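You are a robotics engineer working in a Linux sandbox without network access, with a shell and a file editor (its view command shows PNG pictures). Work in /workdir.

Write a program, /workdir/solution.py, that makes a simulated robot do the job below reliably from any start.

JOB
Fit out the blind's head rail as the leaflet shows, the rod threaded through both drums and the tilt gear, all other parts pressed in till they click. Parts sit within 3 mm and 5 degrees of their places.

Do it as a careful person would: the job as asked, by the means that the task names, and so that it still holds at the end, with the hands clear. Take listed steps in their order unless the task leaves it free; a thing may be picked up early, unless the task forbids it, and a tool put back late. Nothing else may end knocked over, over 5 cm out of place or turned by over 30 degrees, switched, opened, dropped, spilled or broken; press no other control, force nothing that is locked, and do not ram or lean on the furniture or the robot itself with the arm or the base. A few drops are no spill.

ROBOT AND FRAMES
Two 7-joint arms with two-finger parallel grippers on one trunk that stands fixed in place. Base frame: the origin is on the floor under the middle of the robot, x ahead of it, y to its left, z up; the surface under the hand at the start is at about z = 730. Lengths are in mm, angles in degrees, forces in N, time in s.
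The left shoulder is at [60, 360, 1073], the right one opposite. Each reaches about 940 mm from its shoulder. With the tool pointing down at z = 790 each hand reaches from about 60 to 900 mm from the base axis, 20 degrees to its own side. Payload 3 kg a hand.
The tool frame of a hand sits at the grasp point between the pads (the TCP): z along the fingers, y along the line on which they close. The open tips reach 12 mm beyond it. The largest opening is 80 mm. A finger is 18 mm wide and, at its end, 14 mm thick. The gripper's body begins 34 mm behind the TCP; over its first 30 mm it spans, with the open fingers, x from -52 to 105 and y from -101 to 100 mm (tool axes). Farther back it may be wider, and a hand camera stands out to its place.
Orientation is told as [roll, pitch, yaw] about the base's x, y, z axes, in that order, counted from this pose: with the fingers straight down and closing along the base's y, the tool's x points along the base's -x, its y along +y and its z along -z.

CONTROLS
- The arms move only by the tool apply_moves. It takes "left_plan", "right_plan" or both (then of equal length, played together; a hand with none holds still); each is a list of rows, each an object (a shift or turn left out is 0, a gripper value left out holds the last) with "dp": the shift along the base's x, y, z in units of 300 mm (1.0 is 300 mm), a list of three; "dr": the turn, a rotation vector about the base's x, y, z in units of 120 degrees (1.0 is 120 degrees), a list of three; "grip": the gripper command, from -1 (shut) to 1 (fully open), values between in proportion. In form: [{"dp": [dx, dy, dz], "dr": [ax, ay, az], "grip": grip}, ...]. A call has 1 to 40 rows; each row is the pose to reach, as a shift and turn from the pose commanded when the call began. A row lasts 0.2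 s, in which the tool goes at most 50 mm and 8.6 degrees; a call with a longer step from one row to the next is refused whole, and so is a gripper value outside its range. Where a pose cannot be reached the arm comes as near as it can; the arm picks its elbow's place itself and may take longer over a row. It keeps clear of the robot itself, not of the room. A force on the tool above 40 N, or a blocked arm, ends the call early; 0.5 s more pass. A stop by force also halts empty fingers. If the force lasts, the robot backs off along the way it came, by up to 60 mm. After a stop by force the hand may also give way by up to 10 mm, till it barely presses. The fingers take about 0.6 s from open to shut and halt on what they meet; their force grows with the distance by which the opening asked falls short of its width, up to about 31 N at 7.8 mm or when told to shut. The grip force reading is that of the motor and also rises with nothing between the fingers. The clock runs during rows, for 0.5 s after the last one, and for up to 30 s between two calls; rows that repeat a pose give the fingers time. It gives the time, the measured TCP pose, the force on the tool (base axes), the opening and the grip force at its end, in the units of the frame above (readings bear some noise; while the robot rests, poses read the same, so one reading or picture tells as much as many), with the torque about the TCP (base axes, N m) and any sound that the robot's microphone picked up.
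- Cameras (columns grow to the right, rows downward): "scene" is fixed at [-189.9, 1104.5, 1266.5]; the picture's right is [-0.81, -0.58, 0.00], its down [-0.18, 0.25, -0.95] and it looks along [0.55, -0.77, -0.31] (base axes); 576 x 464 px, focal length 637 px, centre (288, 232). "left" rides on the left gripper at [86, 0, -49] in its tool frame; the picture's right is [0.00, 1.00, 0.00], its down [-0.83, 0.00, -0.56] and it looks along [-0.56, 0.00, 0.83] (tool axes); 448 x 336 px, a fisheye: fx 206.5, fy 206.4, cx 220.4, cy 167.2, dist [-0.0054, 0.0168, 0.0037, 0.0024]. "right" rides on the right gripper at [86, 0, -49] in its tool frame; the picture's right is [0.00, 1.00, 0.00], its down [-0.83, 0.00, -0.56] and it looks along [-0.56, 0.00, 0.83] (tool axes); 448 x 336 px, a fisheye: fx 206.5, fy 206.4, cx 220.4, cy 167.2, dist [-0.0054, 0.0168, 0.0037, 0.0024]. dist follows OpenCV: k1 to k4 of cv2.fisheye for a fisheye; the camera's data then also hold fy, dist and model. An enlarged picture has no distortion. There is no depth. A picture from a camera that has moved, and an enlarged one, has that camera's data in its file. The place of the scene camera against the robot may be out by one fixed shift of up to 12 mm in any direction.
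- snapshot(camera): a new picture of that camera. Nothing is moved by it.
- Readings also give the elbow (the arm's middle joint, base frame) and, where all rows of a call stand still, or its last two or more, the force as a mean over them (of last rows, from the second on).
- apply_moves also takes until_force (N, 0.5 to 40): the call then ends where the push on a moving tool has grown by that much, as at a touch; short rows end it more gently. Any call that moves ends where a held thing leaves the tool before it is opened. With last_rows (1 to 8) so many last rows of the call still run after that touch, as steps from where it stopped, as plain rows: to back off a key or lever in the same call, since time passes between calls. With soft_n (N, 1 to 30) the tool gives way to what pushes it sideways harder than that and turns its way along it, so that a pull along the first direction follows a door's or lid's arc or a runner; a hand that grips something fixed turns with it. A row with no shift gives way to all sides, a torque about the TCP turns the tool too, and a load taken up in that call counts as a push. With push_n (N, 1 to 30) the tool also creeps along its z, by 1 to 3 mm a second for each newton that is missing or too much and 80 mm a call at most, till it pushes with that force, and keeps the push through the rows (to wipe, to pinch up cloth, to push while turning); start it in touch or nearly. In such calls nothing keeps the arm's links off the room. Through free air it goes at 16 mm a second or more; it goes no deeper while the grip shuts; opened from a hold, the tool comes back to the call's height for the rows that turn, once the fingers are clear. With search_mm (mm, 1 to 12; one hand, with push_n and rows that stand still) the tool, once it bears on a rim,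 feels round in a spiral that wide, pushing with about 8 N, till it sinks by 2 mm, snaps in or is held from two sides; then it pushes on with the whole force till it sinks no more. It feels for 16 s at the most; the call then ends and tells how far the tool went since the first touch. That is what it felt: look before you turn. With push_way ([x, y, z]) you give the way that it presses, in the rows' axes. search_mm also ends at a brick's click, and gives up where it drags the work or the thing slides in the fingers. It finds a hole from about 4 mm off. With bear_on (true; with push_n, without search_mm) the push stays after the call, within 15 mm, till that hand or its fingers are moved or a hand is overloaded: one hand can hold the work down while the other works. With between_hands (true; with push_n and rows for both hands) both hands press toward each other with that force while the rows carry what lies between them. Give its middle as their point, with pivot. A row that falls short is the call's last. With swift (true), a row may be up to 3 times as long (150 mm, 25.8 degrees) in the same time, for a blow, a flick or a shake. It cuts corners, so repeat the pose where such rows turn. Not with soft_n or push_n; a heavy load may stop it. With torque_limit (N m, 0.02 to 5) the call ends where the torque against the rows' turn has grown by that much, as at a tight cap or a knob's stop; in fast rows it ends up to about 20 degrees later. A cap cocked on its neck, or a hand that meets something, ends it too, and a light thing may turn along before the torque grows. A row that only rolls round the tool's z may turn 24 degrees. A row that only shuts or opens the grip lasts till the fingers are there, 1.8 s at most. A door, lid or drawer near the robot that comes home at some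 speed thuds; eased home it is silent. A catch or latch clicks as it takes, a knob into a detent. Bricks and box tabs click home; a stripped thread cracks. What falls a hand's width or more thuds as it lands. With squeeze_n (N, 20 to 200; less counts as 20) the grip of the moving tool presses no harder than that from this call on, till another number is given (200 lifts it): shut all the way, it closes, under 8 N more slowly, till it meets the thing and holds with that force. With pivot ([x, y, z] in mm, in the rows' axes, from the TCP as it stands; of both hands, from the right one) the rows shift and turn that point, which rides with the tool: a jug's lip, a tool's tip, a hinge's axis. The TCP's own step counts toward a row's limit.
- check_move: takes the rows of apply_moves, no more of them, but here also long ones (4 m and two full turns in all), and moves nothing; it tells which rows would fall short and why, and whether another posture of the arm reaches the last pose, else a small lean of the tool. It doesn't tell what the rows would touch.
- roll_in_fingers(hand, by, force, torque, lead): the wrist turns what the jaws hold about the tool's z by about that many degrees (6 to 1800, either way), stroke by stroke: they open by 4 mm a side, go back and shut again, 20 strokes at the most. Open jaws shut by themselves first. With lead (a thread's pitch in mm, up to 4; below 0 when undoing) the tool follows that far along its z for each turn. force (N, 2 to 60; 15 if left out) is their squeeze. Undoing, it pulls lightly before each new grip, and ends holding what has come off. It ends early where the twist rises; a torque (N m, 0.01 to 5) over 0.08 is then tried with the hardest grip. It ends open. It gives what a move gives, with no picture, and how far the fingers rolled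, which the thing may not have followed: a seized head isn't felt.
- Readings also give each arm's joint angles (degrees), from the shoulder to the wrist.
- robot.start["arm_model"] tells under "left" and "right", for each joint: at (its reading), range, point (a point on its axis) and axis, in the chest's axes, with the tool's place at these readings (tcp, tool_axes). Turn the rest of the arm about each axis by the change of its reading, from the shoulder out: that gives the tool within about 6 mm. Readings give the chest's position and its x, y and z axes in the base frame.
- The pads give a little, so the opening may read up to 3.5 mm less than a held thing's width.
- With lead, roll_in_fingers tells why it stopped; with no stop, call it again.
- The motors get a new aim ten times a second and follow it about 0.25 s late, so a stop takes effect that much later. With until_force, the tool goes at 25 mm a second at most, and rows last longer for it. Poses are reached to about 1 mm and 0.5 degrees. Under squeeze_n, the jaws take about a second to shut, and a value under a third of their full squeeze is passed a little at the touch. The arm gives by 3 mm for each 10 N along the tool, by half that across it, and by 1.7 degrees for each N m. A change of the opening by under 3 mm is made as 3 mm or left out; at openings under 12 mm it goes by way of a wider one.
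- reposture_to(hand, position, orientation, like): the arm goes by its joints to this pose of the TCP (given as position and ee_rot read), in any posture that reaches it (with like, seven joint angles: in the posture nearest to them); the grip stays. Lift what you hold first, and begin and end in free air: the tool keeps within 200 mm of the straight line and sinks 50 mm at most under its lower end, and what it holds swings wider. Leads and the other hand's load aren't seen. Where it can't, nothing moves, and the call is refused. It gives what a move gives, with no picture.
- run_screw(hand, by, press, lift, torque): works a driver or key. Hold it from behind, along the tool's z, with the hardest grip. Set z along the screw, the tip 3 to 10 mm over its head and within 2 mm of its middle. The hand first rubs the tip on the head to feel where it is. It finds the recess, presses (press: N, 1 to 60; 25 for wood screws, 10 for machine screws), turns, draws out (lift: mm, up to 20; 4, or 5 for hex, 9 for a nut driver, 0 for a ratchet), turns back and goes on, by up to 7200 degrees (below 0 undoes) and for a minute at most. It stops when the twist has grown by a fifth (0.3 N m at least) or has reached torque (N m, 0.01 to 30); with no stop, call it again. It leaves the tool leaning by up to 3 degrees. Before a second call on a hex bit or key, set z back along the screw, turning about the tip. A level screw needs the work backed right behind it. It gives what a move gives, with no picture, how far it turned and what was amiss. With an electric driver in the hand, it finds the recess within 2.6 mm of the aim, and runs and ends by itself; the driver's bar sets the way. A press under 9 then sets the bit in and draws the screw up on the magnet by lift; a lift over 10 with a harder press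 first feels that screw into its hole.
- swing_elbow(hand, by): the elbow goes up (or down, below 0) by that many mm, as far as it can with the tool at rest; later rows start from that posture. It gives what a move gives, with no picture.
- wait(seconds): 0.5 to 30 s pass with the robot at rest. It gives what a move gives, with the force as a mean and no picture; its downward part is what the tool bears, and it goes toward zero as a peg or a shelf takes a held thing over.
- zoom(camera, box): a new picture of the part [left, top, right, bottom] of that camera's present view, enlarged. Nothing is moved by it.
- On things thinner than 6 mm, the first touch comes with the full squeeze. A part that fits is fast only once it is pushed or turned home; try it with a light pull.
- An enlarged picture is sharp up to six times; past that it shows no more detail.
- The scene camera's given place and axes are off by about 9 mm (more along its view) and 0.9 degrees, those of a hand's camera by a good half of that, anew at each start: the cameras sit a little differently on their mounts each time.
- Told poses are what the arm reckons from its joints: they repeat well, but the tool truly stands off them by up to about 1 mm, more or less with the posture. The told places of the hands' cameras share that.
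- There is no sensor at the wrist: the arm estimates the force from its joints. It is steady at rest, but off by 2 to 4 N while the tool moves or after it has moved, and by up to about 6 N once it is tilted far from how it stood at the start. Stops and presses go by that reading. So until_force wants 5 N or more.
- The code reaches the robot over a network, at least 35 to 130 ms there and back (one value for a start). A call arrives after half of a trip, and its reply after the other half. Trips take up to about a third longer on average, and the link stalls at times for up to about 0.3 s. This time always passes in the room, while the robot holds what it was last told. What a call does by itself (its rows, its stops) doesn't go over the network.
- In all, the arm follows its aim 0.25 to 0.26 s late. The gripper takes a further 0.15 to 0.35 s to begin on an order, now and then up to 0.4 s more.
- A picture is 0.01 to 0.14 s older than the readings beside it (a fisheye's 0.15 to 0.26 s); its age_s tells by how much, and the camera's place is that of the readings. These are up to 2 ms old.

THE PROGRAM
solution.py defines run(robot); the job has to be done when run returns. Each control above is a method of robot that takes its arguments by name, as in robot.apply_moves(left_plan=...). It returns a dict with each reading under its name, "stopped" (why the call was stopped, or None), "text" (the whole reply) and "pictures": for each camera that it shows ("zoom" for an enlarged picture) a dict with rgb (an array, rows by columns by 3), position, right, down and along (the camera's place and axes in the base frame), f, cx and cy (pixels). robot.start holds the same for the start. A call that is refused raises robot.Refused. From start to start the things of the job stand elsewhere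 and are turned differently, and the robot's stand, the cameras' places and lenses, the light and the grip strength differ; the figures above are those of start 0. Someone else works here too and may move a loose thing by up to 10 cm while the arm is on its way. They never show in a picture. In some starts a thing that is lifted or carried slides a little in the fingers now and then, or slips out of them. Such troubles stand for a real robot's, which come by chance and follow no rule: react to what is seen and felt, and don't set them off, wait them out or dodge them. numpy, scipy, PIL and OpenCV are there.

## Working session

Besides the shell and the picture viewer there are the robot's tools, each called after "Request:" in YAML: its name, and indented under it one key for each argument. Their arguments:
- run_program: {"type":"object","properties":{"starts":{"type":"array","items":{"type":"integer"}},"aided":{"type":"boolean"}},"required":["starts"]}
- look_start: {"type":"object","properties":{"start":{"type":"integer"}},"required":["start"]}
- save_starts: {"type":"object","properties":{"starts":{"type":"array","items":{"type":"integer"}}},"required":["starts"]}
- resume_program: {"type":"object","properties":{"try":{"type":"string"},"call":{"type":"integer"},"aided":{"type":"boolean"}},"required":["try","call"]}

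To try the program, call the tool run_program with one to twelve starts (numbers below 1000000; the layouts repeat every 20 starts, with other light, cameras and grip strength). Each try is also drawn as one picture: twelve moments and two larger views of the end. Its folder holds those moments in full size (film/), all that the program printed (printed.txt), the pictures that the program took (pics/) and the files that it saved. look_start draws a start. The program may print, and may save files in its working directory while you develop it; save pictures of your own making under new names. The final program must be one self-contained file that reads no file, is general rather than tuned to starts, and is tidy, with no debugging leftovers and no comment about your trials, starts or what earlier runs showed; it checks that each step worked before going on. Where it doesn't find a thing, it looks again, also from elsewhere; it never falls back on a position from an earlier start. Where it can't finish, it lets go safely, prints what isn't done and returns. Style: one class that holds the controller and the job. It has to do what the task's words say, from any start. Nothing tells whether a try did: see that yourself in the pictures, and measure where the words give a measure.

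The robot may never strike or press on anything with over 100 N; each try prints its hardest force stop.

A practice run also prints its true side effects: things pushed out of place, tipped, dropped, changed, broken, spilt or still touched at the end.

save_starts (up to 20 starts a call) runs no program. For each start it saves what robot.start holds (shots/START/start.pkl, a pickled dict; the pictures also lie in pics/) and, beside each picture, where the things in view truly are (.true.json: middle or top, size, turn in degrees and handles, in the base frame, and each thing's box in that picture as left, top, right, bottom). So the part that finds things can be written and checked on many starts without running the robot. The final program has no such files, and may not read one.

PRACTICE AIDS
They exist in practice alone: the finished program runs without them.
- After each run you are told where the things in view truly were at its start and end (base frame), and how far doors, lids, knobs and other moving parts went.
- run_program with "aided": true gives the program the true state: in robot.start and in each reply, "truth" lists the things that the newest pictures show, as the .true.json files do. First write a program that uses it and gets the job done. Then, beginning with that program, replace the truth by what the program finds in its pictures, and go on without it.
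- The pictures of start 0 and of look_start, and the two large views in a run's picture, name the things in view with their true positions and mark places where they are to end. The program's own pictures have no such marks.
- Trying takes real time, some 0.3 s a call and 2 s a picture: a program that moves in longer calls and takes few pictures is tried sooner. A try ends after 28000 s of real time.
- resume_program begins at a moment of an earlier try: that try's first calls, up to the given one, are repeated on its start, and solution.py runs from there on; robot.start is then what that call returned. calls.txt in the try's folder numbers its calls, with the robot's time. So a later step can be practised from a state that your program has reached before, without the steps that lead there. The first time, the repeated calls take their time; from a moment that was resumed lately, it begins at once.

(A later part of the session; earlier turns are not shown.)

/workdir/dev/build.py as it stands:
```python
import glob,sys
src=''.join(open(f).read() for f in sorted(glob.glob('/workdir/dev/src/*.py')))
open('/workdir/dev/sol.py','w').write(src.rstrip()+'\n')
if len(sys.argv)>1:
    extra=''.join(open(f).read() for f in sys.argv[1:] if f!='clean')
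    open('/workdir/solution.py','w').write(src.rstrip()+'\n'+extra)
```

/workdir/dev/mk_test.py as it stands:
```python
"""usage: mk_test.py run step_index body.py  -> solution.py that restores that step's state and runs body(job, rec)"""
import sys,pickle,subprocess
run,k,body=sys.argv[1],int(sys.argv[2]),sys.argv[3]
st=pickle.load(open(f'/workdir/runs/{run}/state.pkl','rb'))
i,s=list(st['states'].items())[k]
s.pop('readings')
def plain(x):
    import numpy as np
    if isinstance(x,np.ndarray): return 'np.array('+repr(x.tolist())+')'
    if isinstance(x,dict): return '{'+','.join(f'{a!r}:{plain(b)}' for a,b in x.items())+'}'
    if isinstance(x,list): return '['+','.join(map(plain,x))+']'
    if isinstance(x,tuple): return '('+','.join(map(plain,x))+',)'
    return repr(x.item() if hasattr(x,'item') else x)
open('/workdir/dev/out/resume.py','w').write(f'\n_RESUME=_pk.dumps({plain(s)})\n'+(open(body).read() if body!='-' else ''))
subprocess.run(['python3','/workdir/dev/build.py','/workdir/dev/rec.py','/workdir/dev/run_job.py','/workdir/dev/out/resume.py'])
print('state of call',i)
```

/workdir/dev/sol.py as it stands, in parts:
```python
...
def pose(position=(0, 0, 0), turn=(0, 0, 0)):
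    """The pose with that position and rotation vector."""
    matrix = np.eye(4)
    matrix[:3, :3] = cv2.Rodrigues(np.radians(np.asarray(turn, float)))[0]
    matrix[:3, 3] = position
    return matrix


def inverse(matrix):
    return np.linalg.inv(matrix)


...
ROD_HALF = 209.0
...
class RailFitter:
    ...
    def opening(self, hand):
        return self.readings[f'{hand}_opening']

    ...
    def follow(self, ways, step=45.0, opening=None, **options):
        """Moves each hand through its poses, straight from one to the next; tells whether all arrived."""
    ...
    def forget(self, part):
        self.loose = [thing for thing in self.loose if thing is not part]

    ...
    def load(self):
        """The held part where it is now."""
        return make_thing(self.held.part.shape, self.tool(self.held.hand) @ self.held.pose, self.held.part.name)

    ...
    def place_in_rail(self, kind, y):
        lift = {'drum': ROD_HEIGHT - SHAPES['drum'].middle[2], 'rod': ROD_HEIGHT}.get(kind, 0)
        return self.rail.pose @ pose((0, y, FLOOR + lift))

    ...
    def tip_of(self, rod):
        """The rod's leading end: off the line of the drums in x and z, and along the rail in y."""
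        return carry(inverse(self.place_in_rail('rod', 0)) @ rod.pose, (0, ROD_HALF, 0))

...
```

```bash
cd /workdir && cat dev/src/50_job.py
```

```text
# ---------------------------------------------------------------- the controller and the job

class RailFitter:
    """Finds the parts and fits them into the rail in the leaflet's order."""

    def __init__(self, robot):
        self.robot = robot
        self.readings = robot.start
        self.clicks = 0
        self.mounts = {hand: np.eye(4) for hand in HANDS}
        self.casts = {hand: np.zeros(2) for hand in HANDS}
        self.lenses = {}
        self.board = self.rail = self.rests = self.table = None
        self.fixtures, self.loose, self.fitted = [], [], []
        self.held = self.lost = None
        self.steps = list(STEPS)
        self.mishaps = 0

    # ---- moving

    def tool(self, hand):
        turn = Rotation.from_euler('xyz', self.readings[f'{hand}_ee_rot'], degrees=True).as_rotvec(degrees=True)
        return pose(self.readings[f'{hand}_position'], turn) @ DOWN

    def opening(self, hand):
        return self.readings[f'{hand}_opening']

    def play(self, plans, **options):
        """Plays rows on one or both arms; tells whether they ran to their end."""
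        count = max(len(rows) for rows in plans.values())
        plans = {f'{hand}_plan': rows + rows[-1:] * (count - len(rows)) for hand, rows in plans.items()}
        self.readings = self.robot.apply_moves(**plans, **options)
        heard = [line for line in self.readings['text'].splitlines() if line.startswith('heard')]
        self.clicks += any('snap' in line or 'click' in line for line in heard)
        return not self.readings['stopped'] and 'out of reach' not in self.readings['text']

    def follow(self, ways, step=45.0, opening=None, **options):
        """Moves each hand through its poses, straight from one to the next; tells whether all arrived."""
        pending = {}
        for hand, targets in ways.items():
            pending[hand] = []
            for first, last in zip([self.tool(hand), *targets], targets):
                pending[hand] += poses_between(hand, first, last, step) + [last]
        grip = {} if opening is None else {'grip': min(opening / 40 - 1, 1.0)}
        while pending:
            plans = {hand: [{**row_to(self.tool(hand), place), **grip} for place in places[:40]] for hand, places in pending.items()}
            if not self.play(plans, **options):
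                return False
            pending = {hand: places[40:] for hand, places in pending.items() if places[40:]}
        return True

    def move(self, hand, *targets, **options):
        """A move through free air, which has to succeed."""
        if self.follow({hand: list(targets)}, **options):
            return
        if self.readings['stopped'] or length(self.tool(hand)[:3, 3] - targets[-1][:3, 3]) > 2:
            raise RuntimeError(f'the {hand} hand was stopped: {self.readings["stopped"] or "out of reach"}')

    def trim(self, hand, target):
        """Takes out what a move has left of its error."""
        for _ in range(3):
            error = inverse(self.tool(hand)) @ target
            if length(error[:3, 3]) < 0.35 and length(turn_of(error)) < 0.2:
                return
            self.move(hand, target)

    def set_opening(self, hand, opening):
        for _ in range(2):
            self.play({hand: [{'grip': min(opening / 40 - 1, 1.0)}] * 2})
            if opening == 0 or abs(self.opening(hand) - opening) < 2:
                return

    def raised(self, tool):
        """The pose straight over this one at which the hand and its load clear all that is on the board."""
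        things = gripper(tool, 80) + [make_thing(SHAPES['camera'], tool)]
        if self.held:
            things.append(make_thing(self.held.part.shape, tool @ self.held.pose))
        lowest = min(carry(thing.pose, thing.shape.corners)[:, 2].min() for thing in things)
        return shifted(tool, (0, 0, max(CLEAR_Z - lowest, 0)))

    def route(self, hand, first, last):
        """Poses that lead over all things from first to last, round the leaflet if need be."""
        ends = [self.raised(first), self.raised(last)]
        for retreat in (0, 60, 130):
            corners = [shifted(end, (-retreat, 0, retreat / 2)) for end in ends] if retreat else ends
            way = [self.raised(place) for place in poses_between(hand, *corners, 90, 32)]
            tall = [thing for thing in self.fixtures if thing.name == 'leaflet']
            if all(room_for(hand, place, 80, tall) > 10 for place in way[:-1]):
                break
        lift = max(0.0, *(high[2, 3] - low[2, 3] for high, low in zip(way, poses_between(hand, *corners, 90, 32))))
        way = [ends[0], *(shifted(corner, (0, 0, lift)) for corner in corners), ends[1], last]
        return [place for before, place in zip([first, *way], way) if not np.allclose(before, place, atol=1e-3)] or [last]

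    def travel(self, hand, target, **options):
        self.park(HANDS[1 - HANDS.index(hand)])
        self.move(hand, *self.route(hand, self.tool(hand), target), **options)

    def look_at(self, hand, point, distance, bearing, dip):
        """Puts a hand's camera where it sees the point along that bearing, down by dip."""
        tool = eased(hand, viewing(point, distance, bearing, dip))
        if not np.allclose(self.tool(hand), tool, atol=1.5) or length(turn_of(inverse(tool) @ self.tool(hand))) > 2:
            self.travel(hand, tool, opening=80)

    def park(self, hand):
        """Puts an idle hand out of the other's way, short of the wall."""
        wall = carry(self.board.pose, (0, WALL_Y, 0))[1]
        place = pose((400, max(510 * SIDE[hand], wall + 150), 1050)) @ DOWN
        if length(self.tool(hand)[:3, 3] - place[:3, 3]) > 20 and not (self.held and self.held.hand == hand):
            self.move(hand, *self.route(hand, self.tool(hand), place))

    def unwind(self, hand):
        """Brings an arm whose shoulder or forearm has wound up back to its plain posture."""
        joints = self.readings[f'{hand}_joint angles']
        if max(abs(joints[0]), abs(joints[2]), abs(joints[4])) > 90:
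            position = [390, 230 * SIDE[hand], 1050]
            self.travel(hand, pose(position) @ DOWN)
            with contextlib.suppress(self.robot.Refused):
                self.readings = self.robot.reposture_to(hand=hand, position=position, orientation=[0, 0, 0], like=PLAIN_JOINTS)

    def reaches(self, hand, targets):
        """Whether the arm can go to these poses in turn, each by way of the raised one."""
        self.park(HANDS[1 - HANDS.index(hand)])
        way = [self.tool(hand)]
        for target in targets:
            for corner in (self.raised(way[-1]), self.raised(target), target):
                way += poses_between(hand, way[-1], corner, 400, 45)
        try:
            reply = self.robot.check_move(**{f'{hand}_plan': [row_to(way[0], place) for place in way[1:41]]})
        except self.robot.Refused:
            return False
        return 'every row is in reach' in reply['text']

    # ---- looking

    def view_of(self, hand, picture):
        """A picture with its camera's true pose, and the hand's own fingers as what may hide things."""
        eye, tool = pose(picture['position']), self.tool(hand)
        eye[:3, :3] = Rotation.from_matrix(np.transpose([picture[axis] for axis in ('right', 'down', 'along')])).as_matrix()
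        rgb = np.asarray(picture['rgb'], np.uint8)
        return SimpleNamespace(
            rgb=rgb, tensor=edge_tensor(rgb), cast=self.casts[hand], colours={}, tool=tool,
            eye=tool @ self.mounts[hand] @ inverse(tool) @ eye, lens=picture.get('dist'),
            centre=np.array([picture['cx'], picture['cy']]) - 0.5, focal=(picture['f'], picture.get('fy', picture['f'])),
            blinds=[thing for each in HANDS for thing in gripper(self.tool(each), self.opening(each))])

    def snapshot(self, hand):
        self.lenses[hand] = self.view_of(hand, self.robot.snapshot(camera=hand)['pictures'][hand])
        return self.lenses[hand]

    def aimed(self, hand):
        """A hand's last wide view, moved to where its camera is now."""
        wide = self.lenses[hand]
        return SimpleNamespace(**{**vars(wide), 'eye': self.tool(hand) @ inverse(wide.tool) @ wide.eye})

    def sees(self, hand, point):
        return in_frame(self.aimed(hand), project(self.aimed(hand), [point])[0], 8)

    def zoom(self, hand, point, radius):
        """An enlarged view of what lies within the radius round the point."""
        wide = self.aimed(hand)
        size = np.array(wide.rgb.shape[1::-1])
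        half = np.clip(wide.focal[0] * np.arctan(radius / length(point - wide.eye[:3, 3])), 38, 160)
        pixel = np.clip(project(wide, [point])[0], half, size - half)
        frame = [int(value) for value in (*(pixel - half), *(pixel + half))]
        return self.view_of(hand, self.robot.zoom(camera=hand, box=frame)['pictures']['zoom'])

    def around(self, *apart):
        """All things but those named."""
        return [thing for thing in self.fixtures + self.fitted + self.loose if not any(thing is one for one in apart)]

    # ---- getting to know the cameras and the work place

    def overview(self, middle, dip=76):
        """Wide views of both hands from high over the board."""
        ways = {}
        for hand, aside in (('left', 270), ('right', -130)):
            eye = carry(middle, (10, aside, 385))
            ways[hand] = self.route(hand, self.tool(hand), eased(hand, viewing(eye, 0, heading(middle[:, 0]), dip)))
        if not self.follow(ways, opening=80):
            raise RuntimeError('the hands did not get over the board')
        return [self.snapshot(hand) for hand in HANDS]

    def find_board(self):
        """Finds the board, and the cameras' places on their mounts from their own finger pads."""
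        views = []
        for middle in ((420, -50), (540, -110), (420, 70)):
            for hand, view in zip(HANDS, self.overview(pose((*middle, BOARD_Z)), 80)):
                self.casts[hand] = cast_of(view)
                self.mounts[hand] = self.pads_error(view) @ self.mounts[hand]
                views.append(self.snapshot(hand))
            place = board_from(views)
            if place is not None:
                break
        else:
            raise RuntimeError('the work board is not in sight')
        place = refine(SHAPES['board'], place, views, (8, 8, 0, 0, 0, 1), reaches=(14, 10, 6, 4))
        self.board = make_thing(SHAPES['board'], place, 'board')
        self.rail = make_thing(SHAPES['rail'], place @ pose(RAIL_ON_BOARD), 'rail')
        self.rests = make_thing(SHAPES['rests'], place, 'rests')
        self.table = make_thing(SHAPES['table'], place, 'table')
        self.fixtures = [self.board, self.rail, self.rests, self.table]

    @staticmethod
    def pads_error(view):
        """The camera's shift that explains where it sees the open finger pads."""
        view = SimpleNamespace(**{**vars(view), 'blinds': []})
        ray = -CAMERA_AT / length(CAMERA_AT)
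        shifts = shift_grid(18, 0.7) @ [np.cross(ray, (0, 1, 0)), (0, 1, 0), ray] @ view.tool[:3, :3].T
        places = [view.tool @ pose(depth * ray) for depth in range(-17, 18, 2)]
        places = search(SHAPES['pads'], places, shifts, [view], kind='gear', cell=0.7, keep=5)
        place, score = best_fit(SHAPES['pads'], places, [view], (5, 5, 5, 0, 0, 0), reaches=(2, 1.5, 1))
        return pose(-(inverse(view.tool) @ place)[:3, 3]) if score > 0.4 else np.eye(4)

    def calibrate(self, hand):
        """Measures a camera's mount from its finger pads and from four views of the rail; gives the rail's pose."""
        rail, shape = self.rail.pose, self.rail.shape
        aim = np.array([0, 120.0 * SIDE[hand], 8])
        bearing = heading(carry(rail, aim) - shoulder(hand))
        views = []
        for turn, dip in ((0, 90), (70 * SIDE[hand], 60), (0, 60), (-90 * SIDE[hand], 60)):
            self.look_at(hand, carry(rail, aim), 215, bearing + turn, dip)
            views.append(self.zoom(hand, carry(self.tool(hand), (-25, 0, 80)), 125))

        def seen(index):
            tool, own = views[index].tool, slice(10 + 6 * index, 16 + 6 * index)
            return lambda n: (tool @ inverse(mount_error(n[own]) @ mount_error(n)) @ inverse(tool)
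                              @ rail @ pose(n[6:9], (0, 0, n[9])))

        spread = np.array([0.8] * 3 + [0.4] * 3 + [8, 8, 0.5, 1] + ([0.4] * 3 + [0.1] * 3) * len(views))
        marks, slopes, offsets = aim + box((0,), (-60, 60), (0,)), [], []
        for index, view in enumerate(views):
            places = search(shape, [rail @ pose((0, y, 0)) for y in range(-16, 17, 2)],
                            np.outer(np.arange(-14, 15), rail[:3, 0]), [view], view.blinds, cell=1.0, keep=6)
            place, score = best_fit(shape, places, [view], (3, 3, 1, 0.2, 0.2, 1), reaches=(2.5, 1.5, 1))
            if score > 0.5:
                before = project(view, carry(rail, marks))
                offsets += list((project(view, carry(place, marks)) - before).ravel())
                slopes += list(np.transpose([(project(view, carry(seen(index)(step), marks)) - before).ravel() * 100
                                             for step in np.eye(len(spread)) / 100]))
        if len(offsets) < 8:
            raise RuntimeError('the rail does not show where its jig is')
        slopes = np.array(slopes)
        start = np.linalg.solve(slopes.T @ slopes + np.diag(0.4 / spread ** 2), slopes.T @ offsets)
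        sightings = [(shape, view, seen(index), view.blinds) for index, view in enumerate(views)]
        sightings += [(SHAPES['pads'], view, lambda n, tool=view.tool: tool @ inverse(mount_error(n)), []) for view in views]
        numbers = fit_edges(sightings, spread, (2.5, 2, 1.5, 1, 1), start)
        self.mounts[hand] = mount_error(numbers) @ self.mounts[hand]
        return rail @ pose(numbers[6:9], (0, 0, numbers[9]))

    def prepare(self):
        self.find_board()
        rails = [self.calibrate(hand) for hand in HANDS]
        ends = [carry(rail, (0, 120 * SIDE[hand], 0)) for hand, rail in zip(HANDS, rails)]
        self.rail.pose = pose((*np.mean(ends, axis=0)[:2], BOARD_Z), (0, 0, heading(ends[0] - ends[1]) - 90))
        self.board.pose = self.rests.pose = self.rail.pose @ inverse(pose(RAIL_ON_BOARD))

    def forget(self, part):
        self.loose = [thing for thing in self.loose if thing is not part]

    def missing(self):
        """The kinds of the parts that are still to be fitted and whose places aren't known."""
        return Counter(kind for kind, _ in self.steps) - Counter(part.name for part in self.loose)

    def survey(self, needed):
        """Finds the leaflet and the loose parts, looking again from elsewhere while the needed kind is missing."""
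        for shift, dip, groups in (((0, 0, 0), 76, 3), ((-60, 90, -40), 70, 4), ((60, -110, -40), 90, 4)):
            views = self.overview(self.board.pose @ pose(shift), dip)
            if not any(thing.name == 'leaflet' for thing in self.fixtures):
                place, clearness = leaflet_from(views, self.board)
                if clearness > 0.6:
                    self.fixtures.append(make_thing(SHAPES['leaflet'], place, 'leaflet'))
            self.loose = [part for part in self.loose if colour_share(part.name, part.pose, views, self.around(part)) > 0.2]
            close_ups = {}
            for kind in sorted(self.missing(), key=SEARCH_ORDER.index):
                self.loose += self.find_rod(views) if kind == 'rod' else self.find(kind, views, close_ups, groups)
            if not self.missing() or (groups > 3 and needed not in self.missing()):
                break

    def find_rod(self, views):
        known = self.around(self.rail, self.board, self.table)
        place = rod_from(views, self.board, known)
        if place is None:
            return []
        return [make_thing(SHAPES['rod'], refine(SHAPES['rod'], place, views, (5, 0, 0, 0, 0, 2), known, (8, 5, 4)), 'rod')]

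    def find(self, kind, views, close_ups, groups):
        """The missing parts of a kind, from close-ups of the likely spots in the wide views."""
        count, found = self.missing()[kind], []
        known = self.around(self.rests, self.board, self.table)
        spots = [(spot, groups) for spot in likely_spots(views, kind, self.board, known, count + 4)]
        if self.lost and self.lost.name == kind:
            x, y, _ = carry(inverse(self.rail.pose), middle_of(self.lost))
            in_rail = [(carry(self.rail.pose, (0, y + step, 10)), 4) for step in (0, 50, -50) if abs(x) < 70]
            spots = spots[:1] + in_rail + spots[1:]
        for spot, tried in spots:
            near = next((key for key in close_ups if length(spot - key) < 15), tuple(spot))
            if near not in close_ups:
                close_ups[near] = [self.zoom(hand, spot, 72) for hand in HANDS if self.sees(hand, spot)]
            place, score = identify(kind, spot, close_ups[near], self.around(), tried)
            if score > 0.6:
                found.append((score, make_thing(SHAPES[kind], settle(kind, place, close_ups[near], self.around()), kind)))
                found.sort(key=lambda pair: -pair[0])
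                found = [pair for k, pair in enumerate(found)
                         if all(length(middle_of(pair[1]) - middle_of(other)) > 20 for _, other in found[:k])]
            if sum(score > SURE for score, _ in found) >= count:
                break
        return [part for _, part in found[:count]]
```

```bash
cd /workdir && cat dev/src/40_grips.py dev/src/45_plans.py; sed -n 1,114p dev/src/20_models.py
```

```text
# ---------------------------------------------------------------- the hands

HANDS = ('left', 'right')
SIDE = {'left': 1, 'right': -1}
DOWN = np.diag([-1.0, 1.0, -1.0, 1.0])
CAMERA_AT = np.array([86.0, 0.0, -49.0])
CAMERA_DIP = 55.8
PLAIN_JOINTS = [18, -28, 0, 150, 0, 58, 18]
ROOMY = 255.0
CLEAR_Z = BOARD_Z + 70
OVER_RAIL_Z = BOARD_Z + 57
GUARD = 12.0
PRESS = 27.0


def shoulder(hand):
    return np.array([60.0, 360.0 * SIDE[hand], 1073.0])


def gripper(tool, opening):
    """The fingers and the palm of a hand as things."""
    fingers = [make_thing(SHAPES['finger'], tool @ pose(turn=(0, 0, yaw)) @ pose((0, opening / 2, 0))) for yaw in (0, 180)]
    return fingers + [make_thing(SHAPES['palm'], tool)]


def wrist_of(hand, tool):
    """Where the wrist joint is expected: behind the tool and off its axis, toward the elbow."""
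    behind = carry(tool, (0, 0, -207))
    elbow = shoulder(hand) + (behind - shoulder(hand)) * (0.35, 0.35, 0) + (0, 0, 230)
    aside = np.cross(tool[:3, 2], np.cross(elbow - behind, tool[:3, 2]))
    return behind + 88 * aside / max(length(aside), 1e-6)


def room_for(hand, tool, opening, things):
    """How far a hand in that pose keeps from the things."""
    parts = [*gripper(tool, opening), make_thing(SHAPES['camera'], tool)]
    points = np.vstack([carry(part.pose, part.shape.skin) for part in parts])
    return min(clearance(points, things), clearance(wrist_of(hand, tool)[None], things, 75) - 60)


def yaw_and_lean(hand, tool):
    """A tool's turn as a yaw from the middle of the wrist's range, that middle, and a lean."""
    axis = np.cross((0, 0, 1), -tool[:3, 2])
    lean = axis / max(length(axis), 1e-9) * angle_between(tool[:3, 2], (0, 0, -1))
    middle = heading(tool[:3, 3] - shoulder(hand)) - 45 * SIDE[hand]
    return (heading((pose(turn=-lean) @ tool @ DOWN)[:, 0]) - middle + 180) % 360 - 180, middle, lean


def strain(hand, tool):
    """How awkward a pose is for an arm: 0 is easy, over 1 is out of the question."""
    yaw, _, _ = yaw_and_lean(hand, tool)
    reach = wrist_of(hand, tool) - shoulder(hand)
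    return max(abs(yaw) / 150, (length(reach) - 450) / 260, (ROOMY - length(reach[:2])) / 68, 0)


def eased(hand, tool):
    """The pose moved out till the wrist is not cramped against the shoulder."""
    reach = (wrist_of(hand, tool) - shoulder(hand)) * (1, 1, 0)
    return shifted(tool, reach * max(ROOMY / length(reach) - 1, 0))


def poses_between(hand, first, last, step, turn_step=8.0):
    """Poses on the straight way to last, turning the way round that the wrist allows."""
    (yaw0, middle0, lean0), (yaw1, middle1, lean1) = yaw_and_lean(hand, first), yaw_and_lean(hand, last)
    start = np.array([*first[:3, 3], *lean0, yaw0 + middle0])
    change = np.array([*last[:3, 3], *lean1, yaw1 + middle1]) - start
    count = int(max(length(change[:3]) / step, (length(change[3:6]) + abs(change[6])) / turn_step)) + 1
    stages = (start + change * k / count for k in range(1, count + 1))
    return [pose(stage[:3], stage[3:6]) @ pose(turn=(0, 0, stage[6])) @ DOWN for stage in stages]


def row_to(origin, target):
    return {'dp': ((target[:3, 3] - origin[:3, 3]) / 300).tolist(), 'dr': (turn_of(target @ inverse(origin)) / 120).tolist()}


def viewing(point, distance, bearing, dip):
    """The tool's pose from which its camera looks at the point along that bearing, down by dip."""
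    ahead = carry(pose(turn=(0, 0, bearing)) @ pose(turn=(0, dip, 0)), (distance, 0, 0))
    turn = pose(turn=(0, 0, bearing)) @ pose(turn=(0, dip - CAMERA_DIP, 0)) @ DOWN
    return shifted(turn, point - ahead - carry(turn, CAMERA_AT))


def mount_error(numbers):
    """The shift and turn of a camera on its mount, in the tool's frame."""
    return pose(CAMERA_AT) @ pose(numbers[:3], numbers[3:6]) @ pose(-CAMERA_AT)


# ---------------------------------------------------------------- planning grasps

GRIP_SITES = {  # for putting a part into the rail: the axis that the fingers close along, x and z of the TCP
    'lock': [(1, 0, 22), (1, 8, 22)],
    'gear': [(1, 0, 41), (1, 0, 47), (1, 0, 52)],
    'plug': [(1, 0, 47), (1, 0, 53), (0, 0, 51.5)],
    'cradle': [(1, 6, 24), (1, 14, 36)],
    'drum': [(1, 0, 20), (1, 0, 25)],
    'brace': [(1, 0, 45), (1, 0, 52)],
}
MOST_LEAN = 63
APPROACH = 55
RELEASE = 7
FIRST_GRIP_Y = -27
LAST_GRIP_Y = -138
ROD_GRIP_HEIGHT = 7.0
DRUM_MOUTHS = (-120, 70)
GEAR_MOUTH = 163


def make_grip(shape, axis, place, cost):
    """A way to hold a thing: the tool's pose in the thing's frame, and the width between the pads."""
    return SimpleNamespace(pose=place, width=(shape.high - shape.low)[axis], cost=cost)


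def seating_grips(kind):
    """The grips from above with which a part can go into the rail."""
    return [make_grip(SHAPES[kind], axis, pose((x, 0, z), (0, 0, yaw + 90 * (axis == 0))) @ pose(turn=(0, lean, 0)) @ DOWN,
                      0.25 * rank + abs(lean) / 30)
            for rank, (axis, offset, z) in enumerate(GRIP_SITES[kind])
            for x in {offset, -offset} for yaw in (0, 180) for lean in (0, -12, 12, -24, 24)]


def rod_grip(y, height=ROD_GRIP_HEIGHT):
    """The grip across the rod, with the camera looking toward its leading end."""
    return make_grip(SHAPES['rod'], 0, pose((0, y, height), (0, 0, 90)) @ DOWN, 0)


def turning_grips(part, turn):
    """Grips that keep off the ground both as the part lies and once it has that turn."""
    shape, ups, grips = part.shape, np.array([part.pose[2, :3], turn[2, :3]]), []
    grounds = (shape.corners @ ups.T).min(axis=0)
    pad = box(np.linspace(-8, 8, 7), (0,), np.linspace(-4.5, 11, 7))
    for axis in np.flatnonzero(np.abs(ups).max(axis=0) < 0.6):
        closing, first, second = np.roll(np.eye(3), -axis, axis=0)
        width = (shape.high - shape.low)[axis]
        hand = np.vstack([carry(thing.pose, thing.shape.corners) for thing in gripper(np.eye(4), width + 10)])
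        sites = shape.middle + shift_grid(33, 3)[:, :2] @ [first, second]
        for angle, sign in itertools.product(range(0, 360, 5), (1, -1)):
            frame = pose(turn=closing * angle)
            frame[:3, :3] = frame[:3, :3] @ np.transpose([sign * first, sign * closing, np.cross(first, closing)])
            if np.max(ups @ frame[:3, 2]) > -np.cos(np.radians(MOST_LEAN)):
                continue
            free = sites[np.all(sites @ ups.T + (carry(frame, hand) @ ups.T).min(axis=0) > grounds + 2.5, axis=1)]
            touched = (free[:, None] + carry(frame, pad)).reshape(-1, 3)
            contact = np.min([(depths(shape, touched + side * closing * (width / 2 - 2)).min(axis=1) < 0).reshape(len(free), len(pad))
                              .mean(axis=1) for side in (1, -1)], axis=0)
            costs = 0.6 * (1 - contact) + np.linalg.norm(free + 3 * frame[:3, 2] - shape.middle, axis=1) / 50
            while np.any(contact > 0.18):
                best = np.where(contact > 0.18, costs, np.inf).argmin()
                grips.append(make_grip(shape, axis, shifted(frame, free[best]), costs[best]))
                contact[np.linalg.norm(free - free[best], axis=1) < 13] = 0
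    return grips


def effort(hand, tool):
    """What speaks against a pose of a hand; infinite where it is out of the question."""
    lean, awkward = angle_between(tool[:3, 2], (0, 0, -1)), strain(hand, tool)
    twist = yaw_and_lean(hand, tool)[0] - 45 * SIDE[hand]
    return np.inf if lean > MOST_LEAN or awkward > 1 else (lean / 70) ** 2 + (twist / 280) ** 2 + awkward ** 3


def room_to_take(hand, tool, width, things):
    """The most room that a hand has on its way in to a grip, and the opening that gives it."""
    best = (-np.inf, None)
    for opening in (width + 14, width + 10, width + 6):
        room = room_for(hand, tool, opening, things)
        if room > max(best[0], 0):
            room = min(room, *(room_for(hand, tool @ pose((0, 0, -back)), opening, things) for back in (20, APPROACH)))
        if room < best[0] or room < -5:
            break
        best = room, opening
    return best


def transfers(part, grips, goals, others, least=2.0):
    """The ways to carry a part to one of the goals without touching the others, the best first.

    A goal is a pose of the part and its cost.
    """
    queue, count, takes = [], itertools.count(), {}
    for grip, hand in itertools.product(grips, HANDS):
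        queue.append((grip.cost + effort(hand, part.pose @ grip.pose), next(count), hand, grip, None))
    heapq.heapify(queue)
    while queue and queue[0][0] < np.inf:
        cost, _, hand, grip, goal = heapq.heappop(queue)
        if goal is None:
            room, takes[hand, id(grip)] = room_to_take(hand, part.pose @ grip.pose, grip.width, [*others, part])
            for place, extra in goals if room >= least else ():
                extra += effort(hand, place @ grip.pose) + 0.4 * max(4.5 - room, 0)
                heapq.heappush(queue, (cost + extra, next(count), hand, grip, place))
        elif room_for(hand, goal @ grip.pose, grip.width + RELEASE, others) > 1.2:
            yield SimpleNamespace(part=part, hand=hand, grip=grip, opening=takes[hand, id(grip)], goal=goal)


def free_spots(board, things, near, number=4):
    """Spots on the board with room for a hand all round, those near the given point first."""
    grid = carry(board.pose, box(np.arange(-110, 111, 10), np.arange(-350, 351, 10), (0,)))
    things = [thing for thing in things if thing.name not in ('board', 'table')]
    rooms = np.array([clearance(spot + box((0,), (0,), (6, 21, 40)), things, 75) for spot in grid])
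    costs = np.where(rooms > 38, (75 - rooms) / 30 + np.linalg.norm(grid - near, axis=1) / 700, np.inf)
    spots = []
    while len(spots) < number and costs.min() < np.inf:
        spots.append((grid[costs.argmin()], costs.min()))
        costs[np.linalg.norm(grid - spots[-1][0], axis=1) < 90] = np.inf
    return spots


def stands_on(shape, turn, spots):
    """Goals that lay a thing with that turn, at any yaw, on one of the spots."""
    return [(resting(shape, pose(turn=(0, 0, yaw)) @ turn, spot, BOARD_Z), cost + 0.1 * (yaw % 180 > 0))
            for spot, cost in spots for yaw in range(0, 360, 30)]


def better_turns(part):
    """How a part may be laid down on its way to standing: upright, else on the faces that it can be tipped onto."""
    flats = [pose(turn=turn) for turn in ((90, 0, 0), (-90, 0, 0), (0, 90, 0), (0, -90, 0), (180, 0, 0))]
    if part.name == 'drum':
        return [np.eye(4), max(flats[:2], key=lambda flat: flat[2, :3] @ part.pose[2, :3])]
    return [np.eye(4)] + sorted(flats, key=lambda flat: 2 * (flat[2, 2] < -0.5) - flat[2, :3] @ part.pose[2, :3])

# ---------------------------------------------------------------- the things of the job
# A part's frame has its origin under its middle, y along the rail (toward the gear) and z up.

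TABLE_Z = 730.0
BOARD_Z = 748.0
WALL_Y = -600.0
FLOOR = 3.0
ROD_HEIGHT = 23.0
ROD_HALF = 209.0
RAIL_ON_BOARD = (-80.0, 130.0, 0.0)
THICKNESS = {'lock': 30, 'gear': 34, 'plug': 12, 'cradle': 46, 'brace': 20}
ROUND = ('drum', 'rod')
SEARCH_ORDER = ('rod', 'brace', 'lock', 'drum', 'gear', 'plug', 'cradle')
SEATS = [('plug', 219), ('gear', 180), ('cradle', 95), ('brace', 0), ('cradle', -95), ('lock', -175), ('plug', -219)]
STEPS = [('lock', -175), ('gear', 180), ('plug', 219), ('cradle', 95), ('cradle', -95), ('drum', 95), ('drum', -95),
         ('rod', 0), ('brace', 0), ('plug', -219)]
NAMES = {'lock': 'cord lock', 'gear': 'tilt gear', 'plug': 'end plug', 'cradle': 'drum cradle', 'drum': 'tape drum',
         'rod': 'tilt rod', 'brace': 'centre brace'}


def rail_shape():
    walls = both_sides(prism([(25.9, 0), (28.5, 0), (28.5, 40), (27.9, 40), (25.9, 38)], (-230, 230)))
    ribs, patches = [], []
    for kind, y in SEATS:
        half = THICKNESS[kind] / 2
        rib = np.vstack([box((-15, 15), (half + 0.4, half + 4.4), (FLOOR, 9)),
                         box((-14, 14), (half + 1.9, half + 2.9), (10.5,))])
        ribs += [piece + (0, y, 0) for piece in both_sides(rib, 1)]
        if kind != 'plug':
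            patches.append(box((-12, 12), (y - half + 2, y + half - 2), (FLOOR - 0.1, FLOOR + 0.2)))
    return make_shape(walls + [box((-25.9, 25.9), (-230, 230), (0, FLOOR))], patches, ribs, spacing=3)


def rests_shape():
    """The blocks on the board that hold the rail, the drums and the rod."""
    jig = both_sides(box((29, 41), (-151, 151), (0, 8))) + both_sides(box((-16, 16), (231, 245), (0, 10)), 1)
    chocks = [piece + (28, y, 0) for y in (-135, -220) for piece in both_sides(box((12, 20), (-15, 15), (0, 8)))]
    forks = both_sides(box((110, 132), (103, 117), (0, 24)), 1)
    return make_shape([], plain=[piece + RAIL_ON_BOARD for piece in jig] + chocks + forks, spacing=8)


def table_shape():
    """The table under the board and the wall at its right end."""
    top = box((-600, 600), (WALL_Y, 1200), (TABLE_Z - BOARD_Z - 40, TABLE_Z - BOARD_Z))
    return make_shape([], plain=[top, box((-600, 600), (WALL_Y - 100, WALL_Y), (-40, 800))], spacing=400)


def gear_shape():
    body = np.vstack([footed(25, 17, 39), box((-14, 14), (-17, 17), (50,))])
    funnels = both_sides(lathe([(16.9, 10), (17.2, 10)], ROD_HEIGHT), 1)
    spot = lathe([(49.9, 6), (50.2, 6)], sides=12)[:, [0, 2, 1]]
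    return make_shape([body], funnels + [spot])


def cradle_shape():
    sections = [[(7.8, 3), (25, 3), (25, 42.5), (11.5, 42.5), (7.8, 31.5)],
                [(3.3, 3), (7.8, 3), (7.8, 19), (3.3, 14.5)]]
    plate = [half for section in sections for half in both_sides(prism(section, (18, 23)))]
    plate.append(box((-3.3, 3.3), (18, 23), (3, 14.5)))
    return make_shape([footed(25, 23, 3)] + [side for piece in plate for side in both_sides(piece, 1)])


def brace_shape():
    leg = prism([(8, 32), (8, 6), (14, 0), (23, 0), (25, 2), (25, 32)], (-10, 10))
    return make_shape(both_sides(leg) + [box((-25, 25), (-10, 10), (32, 50))])


def drum_shape():
    ends = [lathe([(11.5, 15.5), (12.5, 17), (15.5, 17), (17, 15)], 17), lathe([(17, 7.5), (25, 7.5)], 17, 14)]
    return make_shape([lathe([(-11.5, 15.5), (11.5, 15.5)], 17)] + [side for end in ends for side in both_sides(end, 1)],
                      both_sides(lathe([(24.9, 6), (25.2, 6)], 17, 14), 1))


def finger_shape():
    finger = [box((-9, 9), (0, 14.3), (-5.5, 12)),
              np.vstack([box((-9, 9), (6, 14.3), (-5.5,)), box((-11, 11), (18, 26), (-22,))]),
              box((-12, 12), (18, 26), (-34, -22))]
    return make_shape(finger, spacing=1.6)


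def pads_shape():
    """The black pads of the fully open fingers."""
    pad = np.vstack([box((-9, 9), (40, 48), (-5.5,)), box((-9, 9), (40, 49), (-5, 7.5)),
                     box((-7.7, 7.7), (40, 49), (10.3,)), box((-5, 5), (40, 49), (12,))])
    return make_shape(both_sides(pad, 1), spacing=1.0)


def palm_shape():
    body = np.vstack([box((-12, 12), (-102, 102), (-34,)), box((-21, 21), (-102, 102), (-55, -110))])
    return make_shape([], plain=[body, box((-52, -28), (-16, 16), (-85, -44)),
                                 lathe([(-230, 50), (-105, 50)])[:, [0, 2, 1]]], spacing=3.5)


SHAPES = {
    'lock': make_shape([footed(25, 15, 16)], both_sides(box((10.3, 13.7), (-11, 11), (15.9, 16.4)))),
    'gear': gear_shape(),
    'plug': make_shape([footed(25, 6, 50)]),
    'cradle': cradle_shape(),
    'drum': drum_shape(),
    'brace': brace_shape(),
    'rod': make_shape([lathe([(-ROD_HALF, 1), (6 - ROD_HALF, 3.25), (ROD_HALF - 6, 3.25), (ROD_HALF, 1)], sides=24)]),
    'rail': rail_shape(),
    'board': make_shape([box((-155, 155), (-400, 400), (TABLE_Z - BOARD_Z, 0))], spacing=8),
    'rests': rests_shape(),
    'table': table_shape(),
    'leaflet': make_shape([prism([(0, 0), (135, 265), (136, 264), (1, 0)], (-210, 210))], spacing=8,
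                          plain=[prism([(20, 0), (135, 240), (193, 0)], (-200, 200))]),
    'finger': finger_shape(),
    'pads': pads_shape(),
    'palm': palm_shape(),
    'camera': make_shape([], plain=[box((75, 113), (-14, 14), (-85, -46))], spacing=3.5),
}
```

```bash
cd /workdir && cat dev/lg.sh; W=200 bash dev/lg.sh 014_start1 185 260 't[0-9]|sight|PRINT|STEP' | cut -c1-210
```

```text
#!/bin/bash
# usage: lg.sh run from to [pattern]
awk -v a=$2 -v b=$3 '{n=substr($1,2,length($1)-2)+0; if (n>=a && n<=b) print}' /workdir/runs/$1/log.txt | grep -v 'check every row' | grep -E "${4:-.}" | sed -e "s/{'until_force': \([0-9]*\).0}/uf\1/" -e 's/, /,/g' -e 's/  */ /g' | cut -c1-${W:-200}
[185] t348.8 L n12 p[576.2,346.7,886.7] r[-0.2,39.3,-0.4] F[-1.6,-1.5,-0.3] o79.8 
[186] t355.5 R n30 p[390.4,-36.4,784.3] r[-0.1,-0.4,90.0] F[-0.3,-2.0,-1.4] o5.8 uf12 
[188] sight_rod tip [0.77,52.77,-0.21] held <[-0.0,-26.7,10.5] [-127.2,126.9,0.4]>
[189] t357.9 R n3 p[390.3,-29.3,784.8] r[-0.1,-0.4,90.0] F[1.0,-1.4,-2.8] o5.8 uf12 
[190] t358.9 R n2 p[390.2,-29.3,784.3] r[-0.1,-0.4,90.0] F[0.9,-1.4,-2.5] o5.8 
[191] t361.4 R n9 p[389.8,7.4,784.0] r[-0.1,-0.3,90.3] F[1.7,-2.7,-0.9] o5.8 uf12 
[192] t364.2 L n11 p[400.3,509.4,1049.7] r[0.1,-0.2,0.0] F[-0.5,-1.4,1.0] o79.8 
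[193] t365.5 R n2 p[389.9,7.5,784.1] r[-0.1,-0.3,90.4] F[1.1,-2.5,0.4] o14.8 
[194] t370.8 R n4 p[389.7,-102.8,781.2] r[0.3,-0.2,89.9] F[1.1,-0.6,-0.4] o14.8 uf12 
[195] t372.3 R n2 p[389.7,-102.8,781.1] r[0.3,-0.2,90.0] F[0.9,-0.9,-0.7] o5.8 
[196] t375.5 R n13 p[390.0,-47.1,781.1] r[-0.3,0.3,90.0] F[1.0,-1.3,0.6] o5.8 uf12 
[197] t376.5 R n2 p[390.6,-48.6,780.9] r[-0.1,0.0,90.0] F[0.3,-0.2,1.0] o5.8 
[198] t377.6 R n2 p[390.0,-46.9,780.7] r[-0.1,0.0,90.0] F[0.8,-0.3,0.8] o5.8 
[199] t378.6 R n2 p[390.1,-47.3,781.5] r[0.6,-0.1,90.0] F[0.2,-0.3,0.6] o5.8 
[200] t380.4 R n9 p[390.3,-33.8,780.5] r[0.3,0.2,89.8] F[0.6,-2.2,-2.1] o5.8 uf12 stopped in row 5 (right hand): force changed by as much as was asked; the commanded pose now lies on the row's
[201] t381.8 R n4 p[390.2,-48.3,781.3] r[0.0,-0.2,89.9] F[0.6,-1.5,-2.7] o5.8 uf12 
[202] t382.9 R n2 p[390.1,-47.1,781.0] r[0.0,-0.2,90.2] F[0.5,-1.5,-1.0] o5.8 
[203] t383.9 R n2 p[390.1,-47.0,781.0] r[-0.2,0.1,90.2] F[0.4,-0.5,-1.1] o5.8 
[204] t385.0 R n2 p[390.1,-47.9,781.2] r[-0.2,0.1,89.8] F[0.0,-0.7,-1.5] o5.8 
[205] t386.7 R n9 p[389.5,-33.6,780.7] r[-0.2,0.2,89.7] F[1.3,-2.8,0.6] o5.8 uf12 stopped in row 6 (right hand): force changed by as much as was asked; the commanded pose now lies on the row's
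[206] t388.2 R n4 p[390.2,-47.2,781.5] r[0.0,-0.1,89.7] F[1.4,-1.1,0.5] o5.8 uf12 
[207] t389.3 R n2 p[390.2,-47.6,781.2] r[0.0,-0.2,89.8] F[-0.6,0.0,0.7] o5.8 
[208] t390.3 R n2 p[390.0,-47.4,781.1] r[0.5,-0.1,89.6] F[-0.8,-0.2,1.1] o5.8 
[209] t391.4 R n2 p[390.3,-47.5,781.2] r[-0.2,0.0,89.7] F[0.2,-0.7,0.1] o5.8 
[210] t393.1 R n9 p[389.8,-33.4,780.7] r[-0.1,0.2,89.6] F[-0.3,-2.2,-0.1] o5.8 uf12 stopped in row 5 (right hand): force changed by as much as was asked; the commanded pose now lies on the row's
[211] t394.5 R n4 p[390.4,-47.6,781.6] r[-0.1,0.2,90.2] F[0.0,0.4,-1.0] o5.8 uf12 
[212] t395.6 R n2 p[390.5,-47.4,780.6] r[0.1,-0.1,90.2] F[0.3,1.0,0.1] o5.8 
[213] t396.6 R n2 p[390.2,-47.8,781.3] r[0.1,0.0,90.5] F[0.7,-0.5,0.4] o5.8 
[214] t397.7 R n2 p[390.0,-46.8,781.2] r[0.1,0.0,90.5] F[0.7,-0.6,0.3] o5.8 
[215] t399.5 R n9 p[389.5,-33.2,780.3] r[0.3,0.3,90.1] F[1.4,-0.6,0.0] o5.8 uf12 stopped in row 6 (right hand): force changed by as much as was asked; the commanded pose now lies on the row's
[216] t400.9 R n4 p[390.8,-47.7,781.0] r[-0.4,0.0,90.2] F[1.0,-1.8,-0.6] o5.8 uf12 
[217] t402.0 R n2 p[389.5,-47.2,781.3] r[-0.1,0.5,90.1] F[1.1,-1.2,-0.8] o5.8 
[218] t403.0 R n2 p[391.0,-48.0,781.6] r[-0.1,0.6,90.1] F[-0.4,-1.6,-1.4] o5.8 
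[219] t404.1 R n2 p[389.6,-47.2,780.9] r[-0.1,0.4,90.0] F[-0.2,-0.3,-1.0] o5.8 
[220] t405.9 R n9 p[389.3,-32.0,780.2] r[0.1,1.0,89.9] F[0.9,-1.2,0.3] o5.8 uf12 stopped in row 6 (right hand): force changed by as much as was asked; the commanded pose now lies on the row's
[221] t407.5 R n5 p[390.7,-47.3,781.2] r[0.1,-0.9,90.0] F[0.7,-0.8,-0.1] o5.8 uf12 
[222] t408.6 R n2 p[389.6,-47.5,781.4] r[0.0,-0.6,89.9] F[0.9,-1.2,0.3] o5.8 
[223] t409.6 R n2 p[390.5,-47.3,781.0] r[0.1,-0.7,90.0] F[0.2,-0.7,0.1] o5.8 
[224] t410.7 R n2 p[389.8,-47.6,781.0] r[-0.1,-0.4,90.0] F[1.6,-1.5,-1.1] o5.8 
[225] t412.5 R n9 p[389.3,-32.0,780.9] r[-0.1,-0.1,90.0] F[2.0,0.0,0.5] o5.8 uf12 stopped in row 6 (right hand): force changed by as much as was asked; the commanded pose now lies on the row's
[226] t414.2 R n5 p[390.7,-47.4,781.0] r[0.0,-0.3,89.6] F[-1.3,0.0,-0.1] o5.8 uf12 
[227] t415.2 R n2 p[390.4,-47.4,780.9] r[0.0,-0.2,89.3] F[-1.0,-0.5,-0.4] o6.0 
[228] t416.3 R n2 p[390.2,-47.3,780.9] r[-0.2,0.1,89.1] F[-0.6,-0.5,0.2] o6.0 
[229] t417.3 R n2 p[390.0,-47.2,781.0] r[0.3,0.1,89.0] F[-1.5,0.0,-0.1] o6.0 
[230] t419.8 R n9 p[389.7,-10.7,781.0] r[-0.2,0.2,89.3] F[-1.0,-1.0,0.3] o6.0 uf12 
[231] t421.2 R n4 p[390.4,2.3,781.2] r[0.1,-0.1,89.6] F[-0.7,-1.1,-0.6] o5.8 uf12 
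[233] t423.2 R n4 p[390.1,12.2,780.7] r[0.1,-0.1,90.1] F[0.7,-1.0,0.4] o5.8 uf12 
[235] t425.0 R n2 p[389.9,12.7,780.7] r[0.1,0.0,90.0] F[1.0,-1.6,0.5] o14.8 
[236] t426.8 R n6 p[390.1,12.6,835.7] r[0.1,0.0,89.9] F[2.1,-1.5,0.2] o14.8 
[237] t430.3 R n14 p[392.9,-61.5,884.6] r[0.0,12.3,0.2] F[1.1,-2.1,-0.6] o79.6 
[238] STEP brace 0
[239] t433.6 R n11 p[399.5,-434.6,1049.9] r[0.0,-0.2,-0.3] F[1.0,-1.4,-1.3] o79.6 
[241] t437.1 L n13 p[497.4,36.2,848.1] r[0.0,0.0,-0.1] F[-0.5,0.6,2.0] o33.9 
[243] t441.0 L n5 p[498.3,37.0,793.6] r[0.0,0.0,-0.1] F[-0.7,0.2,2.4] o33.9 uf12 
[244] t442.4 L n2 p[498.2,37.1,793.7] r[0.0,0.0,-0.1] F[-0.8,0.2,2.7] o19.5 
[245] t443.7 L n3 p[498.5,36.8,862.3] r[0.0,0.0,-0.1] F[-0.4,0.5,0.5] o18.9 
[246] t445.8 L n7 p[389.9,146.7,863.3] r[0.0,0.0,-0.1] F[0.4,-1.2,2.0] o18.9 
[248] t447.8 L n2 p[389.4,147.6,862.8] r[0.2,-0.4,0.4] F[0.7,-1.1,2.3] o18.9 
[249] t448.9 L n2 p[390.4,147.9,862.9] r[0.2,-0.4,-0.1] F[0.1,-0.2,1.9] o18.9 
[250] t449.9 L n2 p[390.3,147.9,863.7] r[-0.3,-0.6,-0.2] F[-0.5,-0.9,1.6] o18.9 
[251] t452.9 L n3 p[389.8,147.2,814.8] r[0.2,-0.6,0.0] F[0.1,0.4,3.0] o18.9 uf12 stopped in row 3 (left hand): force changed by as much as was asked; the commanded pose now lies on the row's 
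[252] t455.6 L n20 p[390.7,147.2,814.1] r[0.2,-0.7,0.0] F[2.2,0.4,1.0] o18.9 uf24 stopped in row 10 (left hand): force changed by as much as was asked; the commanded pose now lies on the row's
[253] t457.0 L n2 p[389.5,147.6,814.4] r[0.2,-0.6,0.0] F[1.2,0.8,1.2] o26.8 
[254] t458.9 L n6 p[389.4,146.7,869.3] r[0.2,-0.6,0.0] F[-1.0,1.1,0.4] o26.8 
[256] t462.8 L n13 p[390.6,146.6,829.9] r[0.2,0.1,-90.1] F[-2.1,-0.6,2.9] o0.0 
[257] t464.2 L n2 p[390.0,147.2,815.9] r[-0.2,-0.1,-90.0] F[-1.3,1.5,2.8] o0.0 uf12 
[258] t466.8 L n20 p[389.8,147.2,813.4] r[-0.2,-0.1,-90.1] F[-1.2,-0.5,4.1] o0.0 {'until_force': 24.2} ['heard: snap'] stopped in row 10 (left hand): force changed by as much as was asked; the command
[259] t467.9 L n2 p[389.9,147.2,813.4] r[-0.2,-0.1,-90.0] F[-1.1,-0.6,3.2] o0.0 
[260] t469.8 L n6 p[389.6,147.1,867.8] r[-0.2,-0.1,-90.1] F[-0.9,-1.7,2.1] o0.0 
```

```bash
cd /workdir && cat > dev/out/body.py <<'EOF'
def _BODY(job, rec):
    rod = [t for t in job.loose if t.name == 'rod'][0]; job.forget(rod)
    job.held = SimpleNamespace(hand='right', part=rod, pose=inverse(job.tool('right')) @ job.place_in_rail('rod', 163.3 - ROD_HALF), width=6.5)
    def tool(tip, roll=0, dx=0, dz=0):
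        return job.place_in_rail('rod', tip - ROD_HALF) @ pose((dx, 0, dz), (0, roll, 0)) @ inverse(job.held.pose)
    def attempt(label, force=12, step=5, **k):
        job.follow({'right': [tool(153, **k)]}, step=5, until_force=12)
        ok = job.follow({'right': [tool(185, **k)]}, step=step, until_force=force)
        print(label, force, step, k, ok, job.tip_of(job.load()).round(1), job.readings['right_wrist_force'], job.opening('right'))
        job.follow({'right': [tool(153, **k)]}, step=5, until_force=15)
    attempt('plain')
    attempt('slow', step=1)
    attempt('f18', force=18, step=2)
    attempt('plain')
    attempt('f25', force=25, step=2)
    attempt('plain')
    for roll in (6, 12, -6, -12):
        attempt('roll', roll=roll)
    attempt('plain')
EOF
python3 - <<'EOF'
import pickle
st=pickle.load(open('/workdir/runs/014_start1/state.pkl','rb'))
print([(k,v['steps'][0]) for k,v in st['states'].items()])
EOF
python3 dev/mk_test.py 014_start1 7 dev/out/body.py
```

```text
[(23, ('lock', -175)), (67, ('gear', 180)), (84, ('plug', 219)), (100, ('cradle', 95)), (116, ('cradle', -95)), (132, ('drum', 95)), (148, ('drum', -95)), (165, ('rod', 0)), (238, ('brace', 0)), (261, ('plug', -219))]
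state of call 165
```

Request:
resume_program:
  try: "014_start1"
  call: 200

```text
start 1: the program ran to its end; ended at 438 s after 33 calls; force stops 0; side effects: hb rod is still touched; picture: runs/016_start1/film.png
truly, at the start (base frame, mm): tape drum middle [498.0, -118.0, 766.0], turned -90.0 degrees; tape drum middle [498.0, -203.0, 766.0], turned -90.0 degrees; tilt rod middle [591.0, 17.0, 769.0], turned -90.0 degrees; cord lock middle [416.0, -216.0, 756.0], turned -59.0 degrees; end plug middle [580.0, 357.0, 773.0], turned -90.0 degrees; drum cradle middle [541.0, 441.0, 760.0], turned 10.0 degrees; end plug middle [580.0, -323.0, 773.0], turned -90.0 degrees; drum cradle middle [478.0, 112.0, 769.0], turned -99.0 degrees; tilt gear middle [569.0, 303.0, 773.0], turned 47.0 degrees; centre brace middle [498.0, 37.0, 773.0], turned -90.0 degrees; teal work board middle [470.0, 17.0, 751.0], turned -90.0 degrees; head rail middle [390.0, 147.0, 768.0], turned -90.0 degrees; leaflet middle [850.0, 87.0, 863.0], turned -92.0 degrees
truly, at the end (base frame, mm): tape drum middle [390.0, 240.0, 773.0], turned -90.0 degrees; tape drum middle [390.0, 50.0, 773.0], turned -90.0 degrees; tilt rod middle [390.0, 90.0, 773.0], turned -90.0 degrees; cord lock middle [391.0, -29.0, 759.0], turned -90.0 degrees; end plug middle [390.0, 365.0, 776.0], turned -90.0 degrees; drum cradle middle [390.0, 241.0, 773.0], turned 90.0 degrees; end plug middle [580.0, -323.0, 773.0], turned -90.0 degrees; drum cradle middle [390.0, 51.0, 773.0], turned -90.0 degrees; tilt gear middle [390.0, 326.0, 776.0], turned 90.0 degrees; centre brace middle [498.0, 37.0, 773.0], turned -90.0 degrees; teal work board middle [470.0, 17.0, 751.0], turned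 -90.0 degrees; head rail middle [390.0, 146.0, 768.0], turned -90.0 degrees; green work board middle [635.0, 17.0, 619.0], turned -90.0 degrees
plain 12 5 {} False [ -0.  163.6  -0.3] [-0.8, -1.3, -2.0] 5.8
slow 12 1 {} False [  0.7 164.6  -1.4] [0.2, -2.3, 0.2] 5.8
f18 18 2 {} True [ -0.9 185.1  -1. ] [-0.2, -0.7, 0.1] 5.8
plain 12 5 {} True [  0.8 184.7   1. ] [-0.3, -0.3, -0.4] 5.8
f25 25 2 {} True [  0.  184.1  -2.5] [-0.4, -1.8, 0.2] 5.8
plain 12 5 {} False [4.000e-01 1.648e+02 1.000e-01] [1.7, -1.7, -0.3] 5.8
roll 12 5 {'roll': 6} True [ -0.9 185.2  -0.6] [0.9, -2.0, -0.1] 5.8
roll 12 5 {'roll': 12} False [5.000e-01 1.571e+02 1.000e-01] [1.4, -2.6, 1.6] 5.8
roll 12 5 {'roll': -6} False [ -0.4 153.6  -1.3] [-0.6, -2.1, 4.7] 5.8
roll 12 5 {'roll': -12} False [ -2.4 153.6   1.4] [-1.2, -1.6, 3.5] 5.8
plain 12 5 {} True [ -0.7 185.7   0.4] [2.7, -0.7, 0.6] 5.8
```

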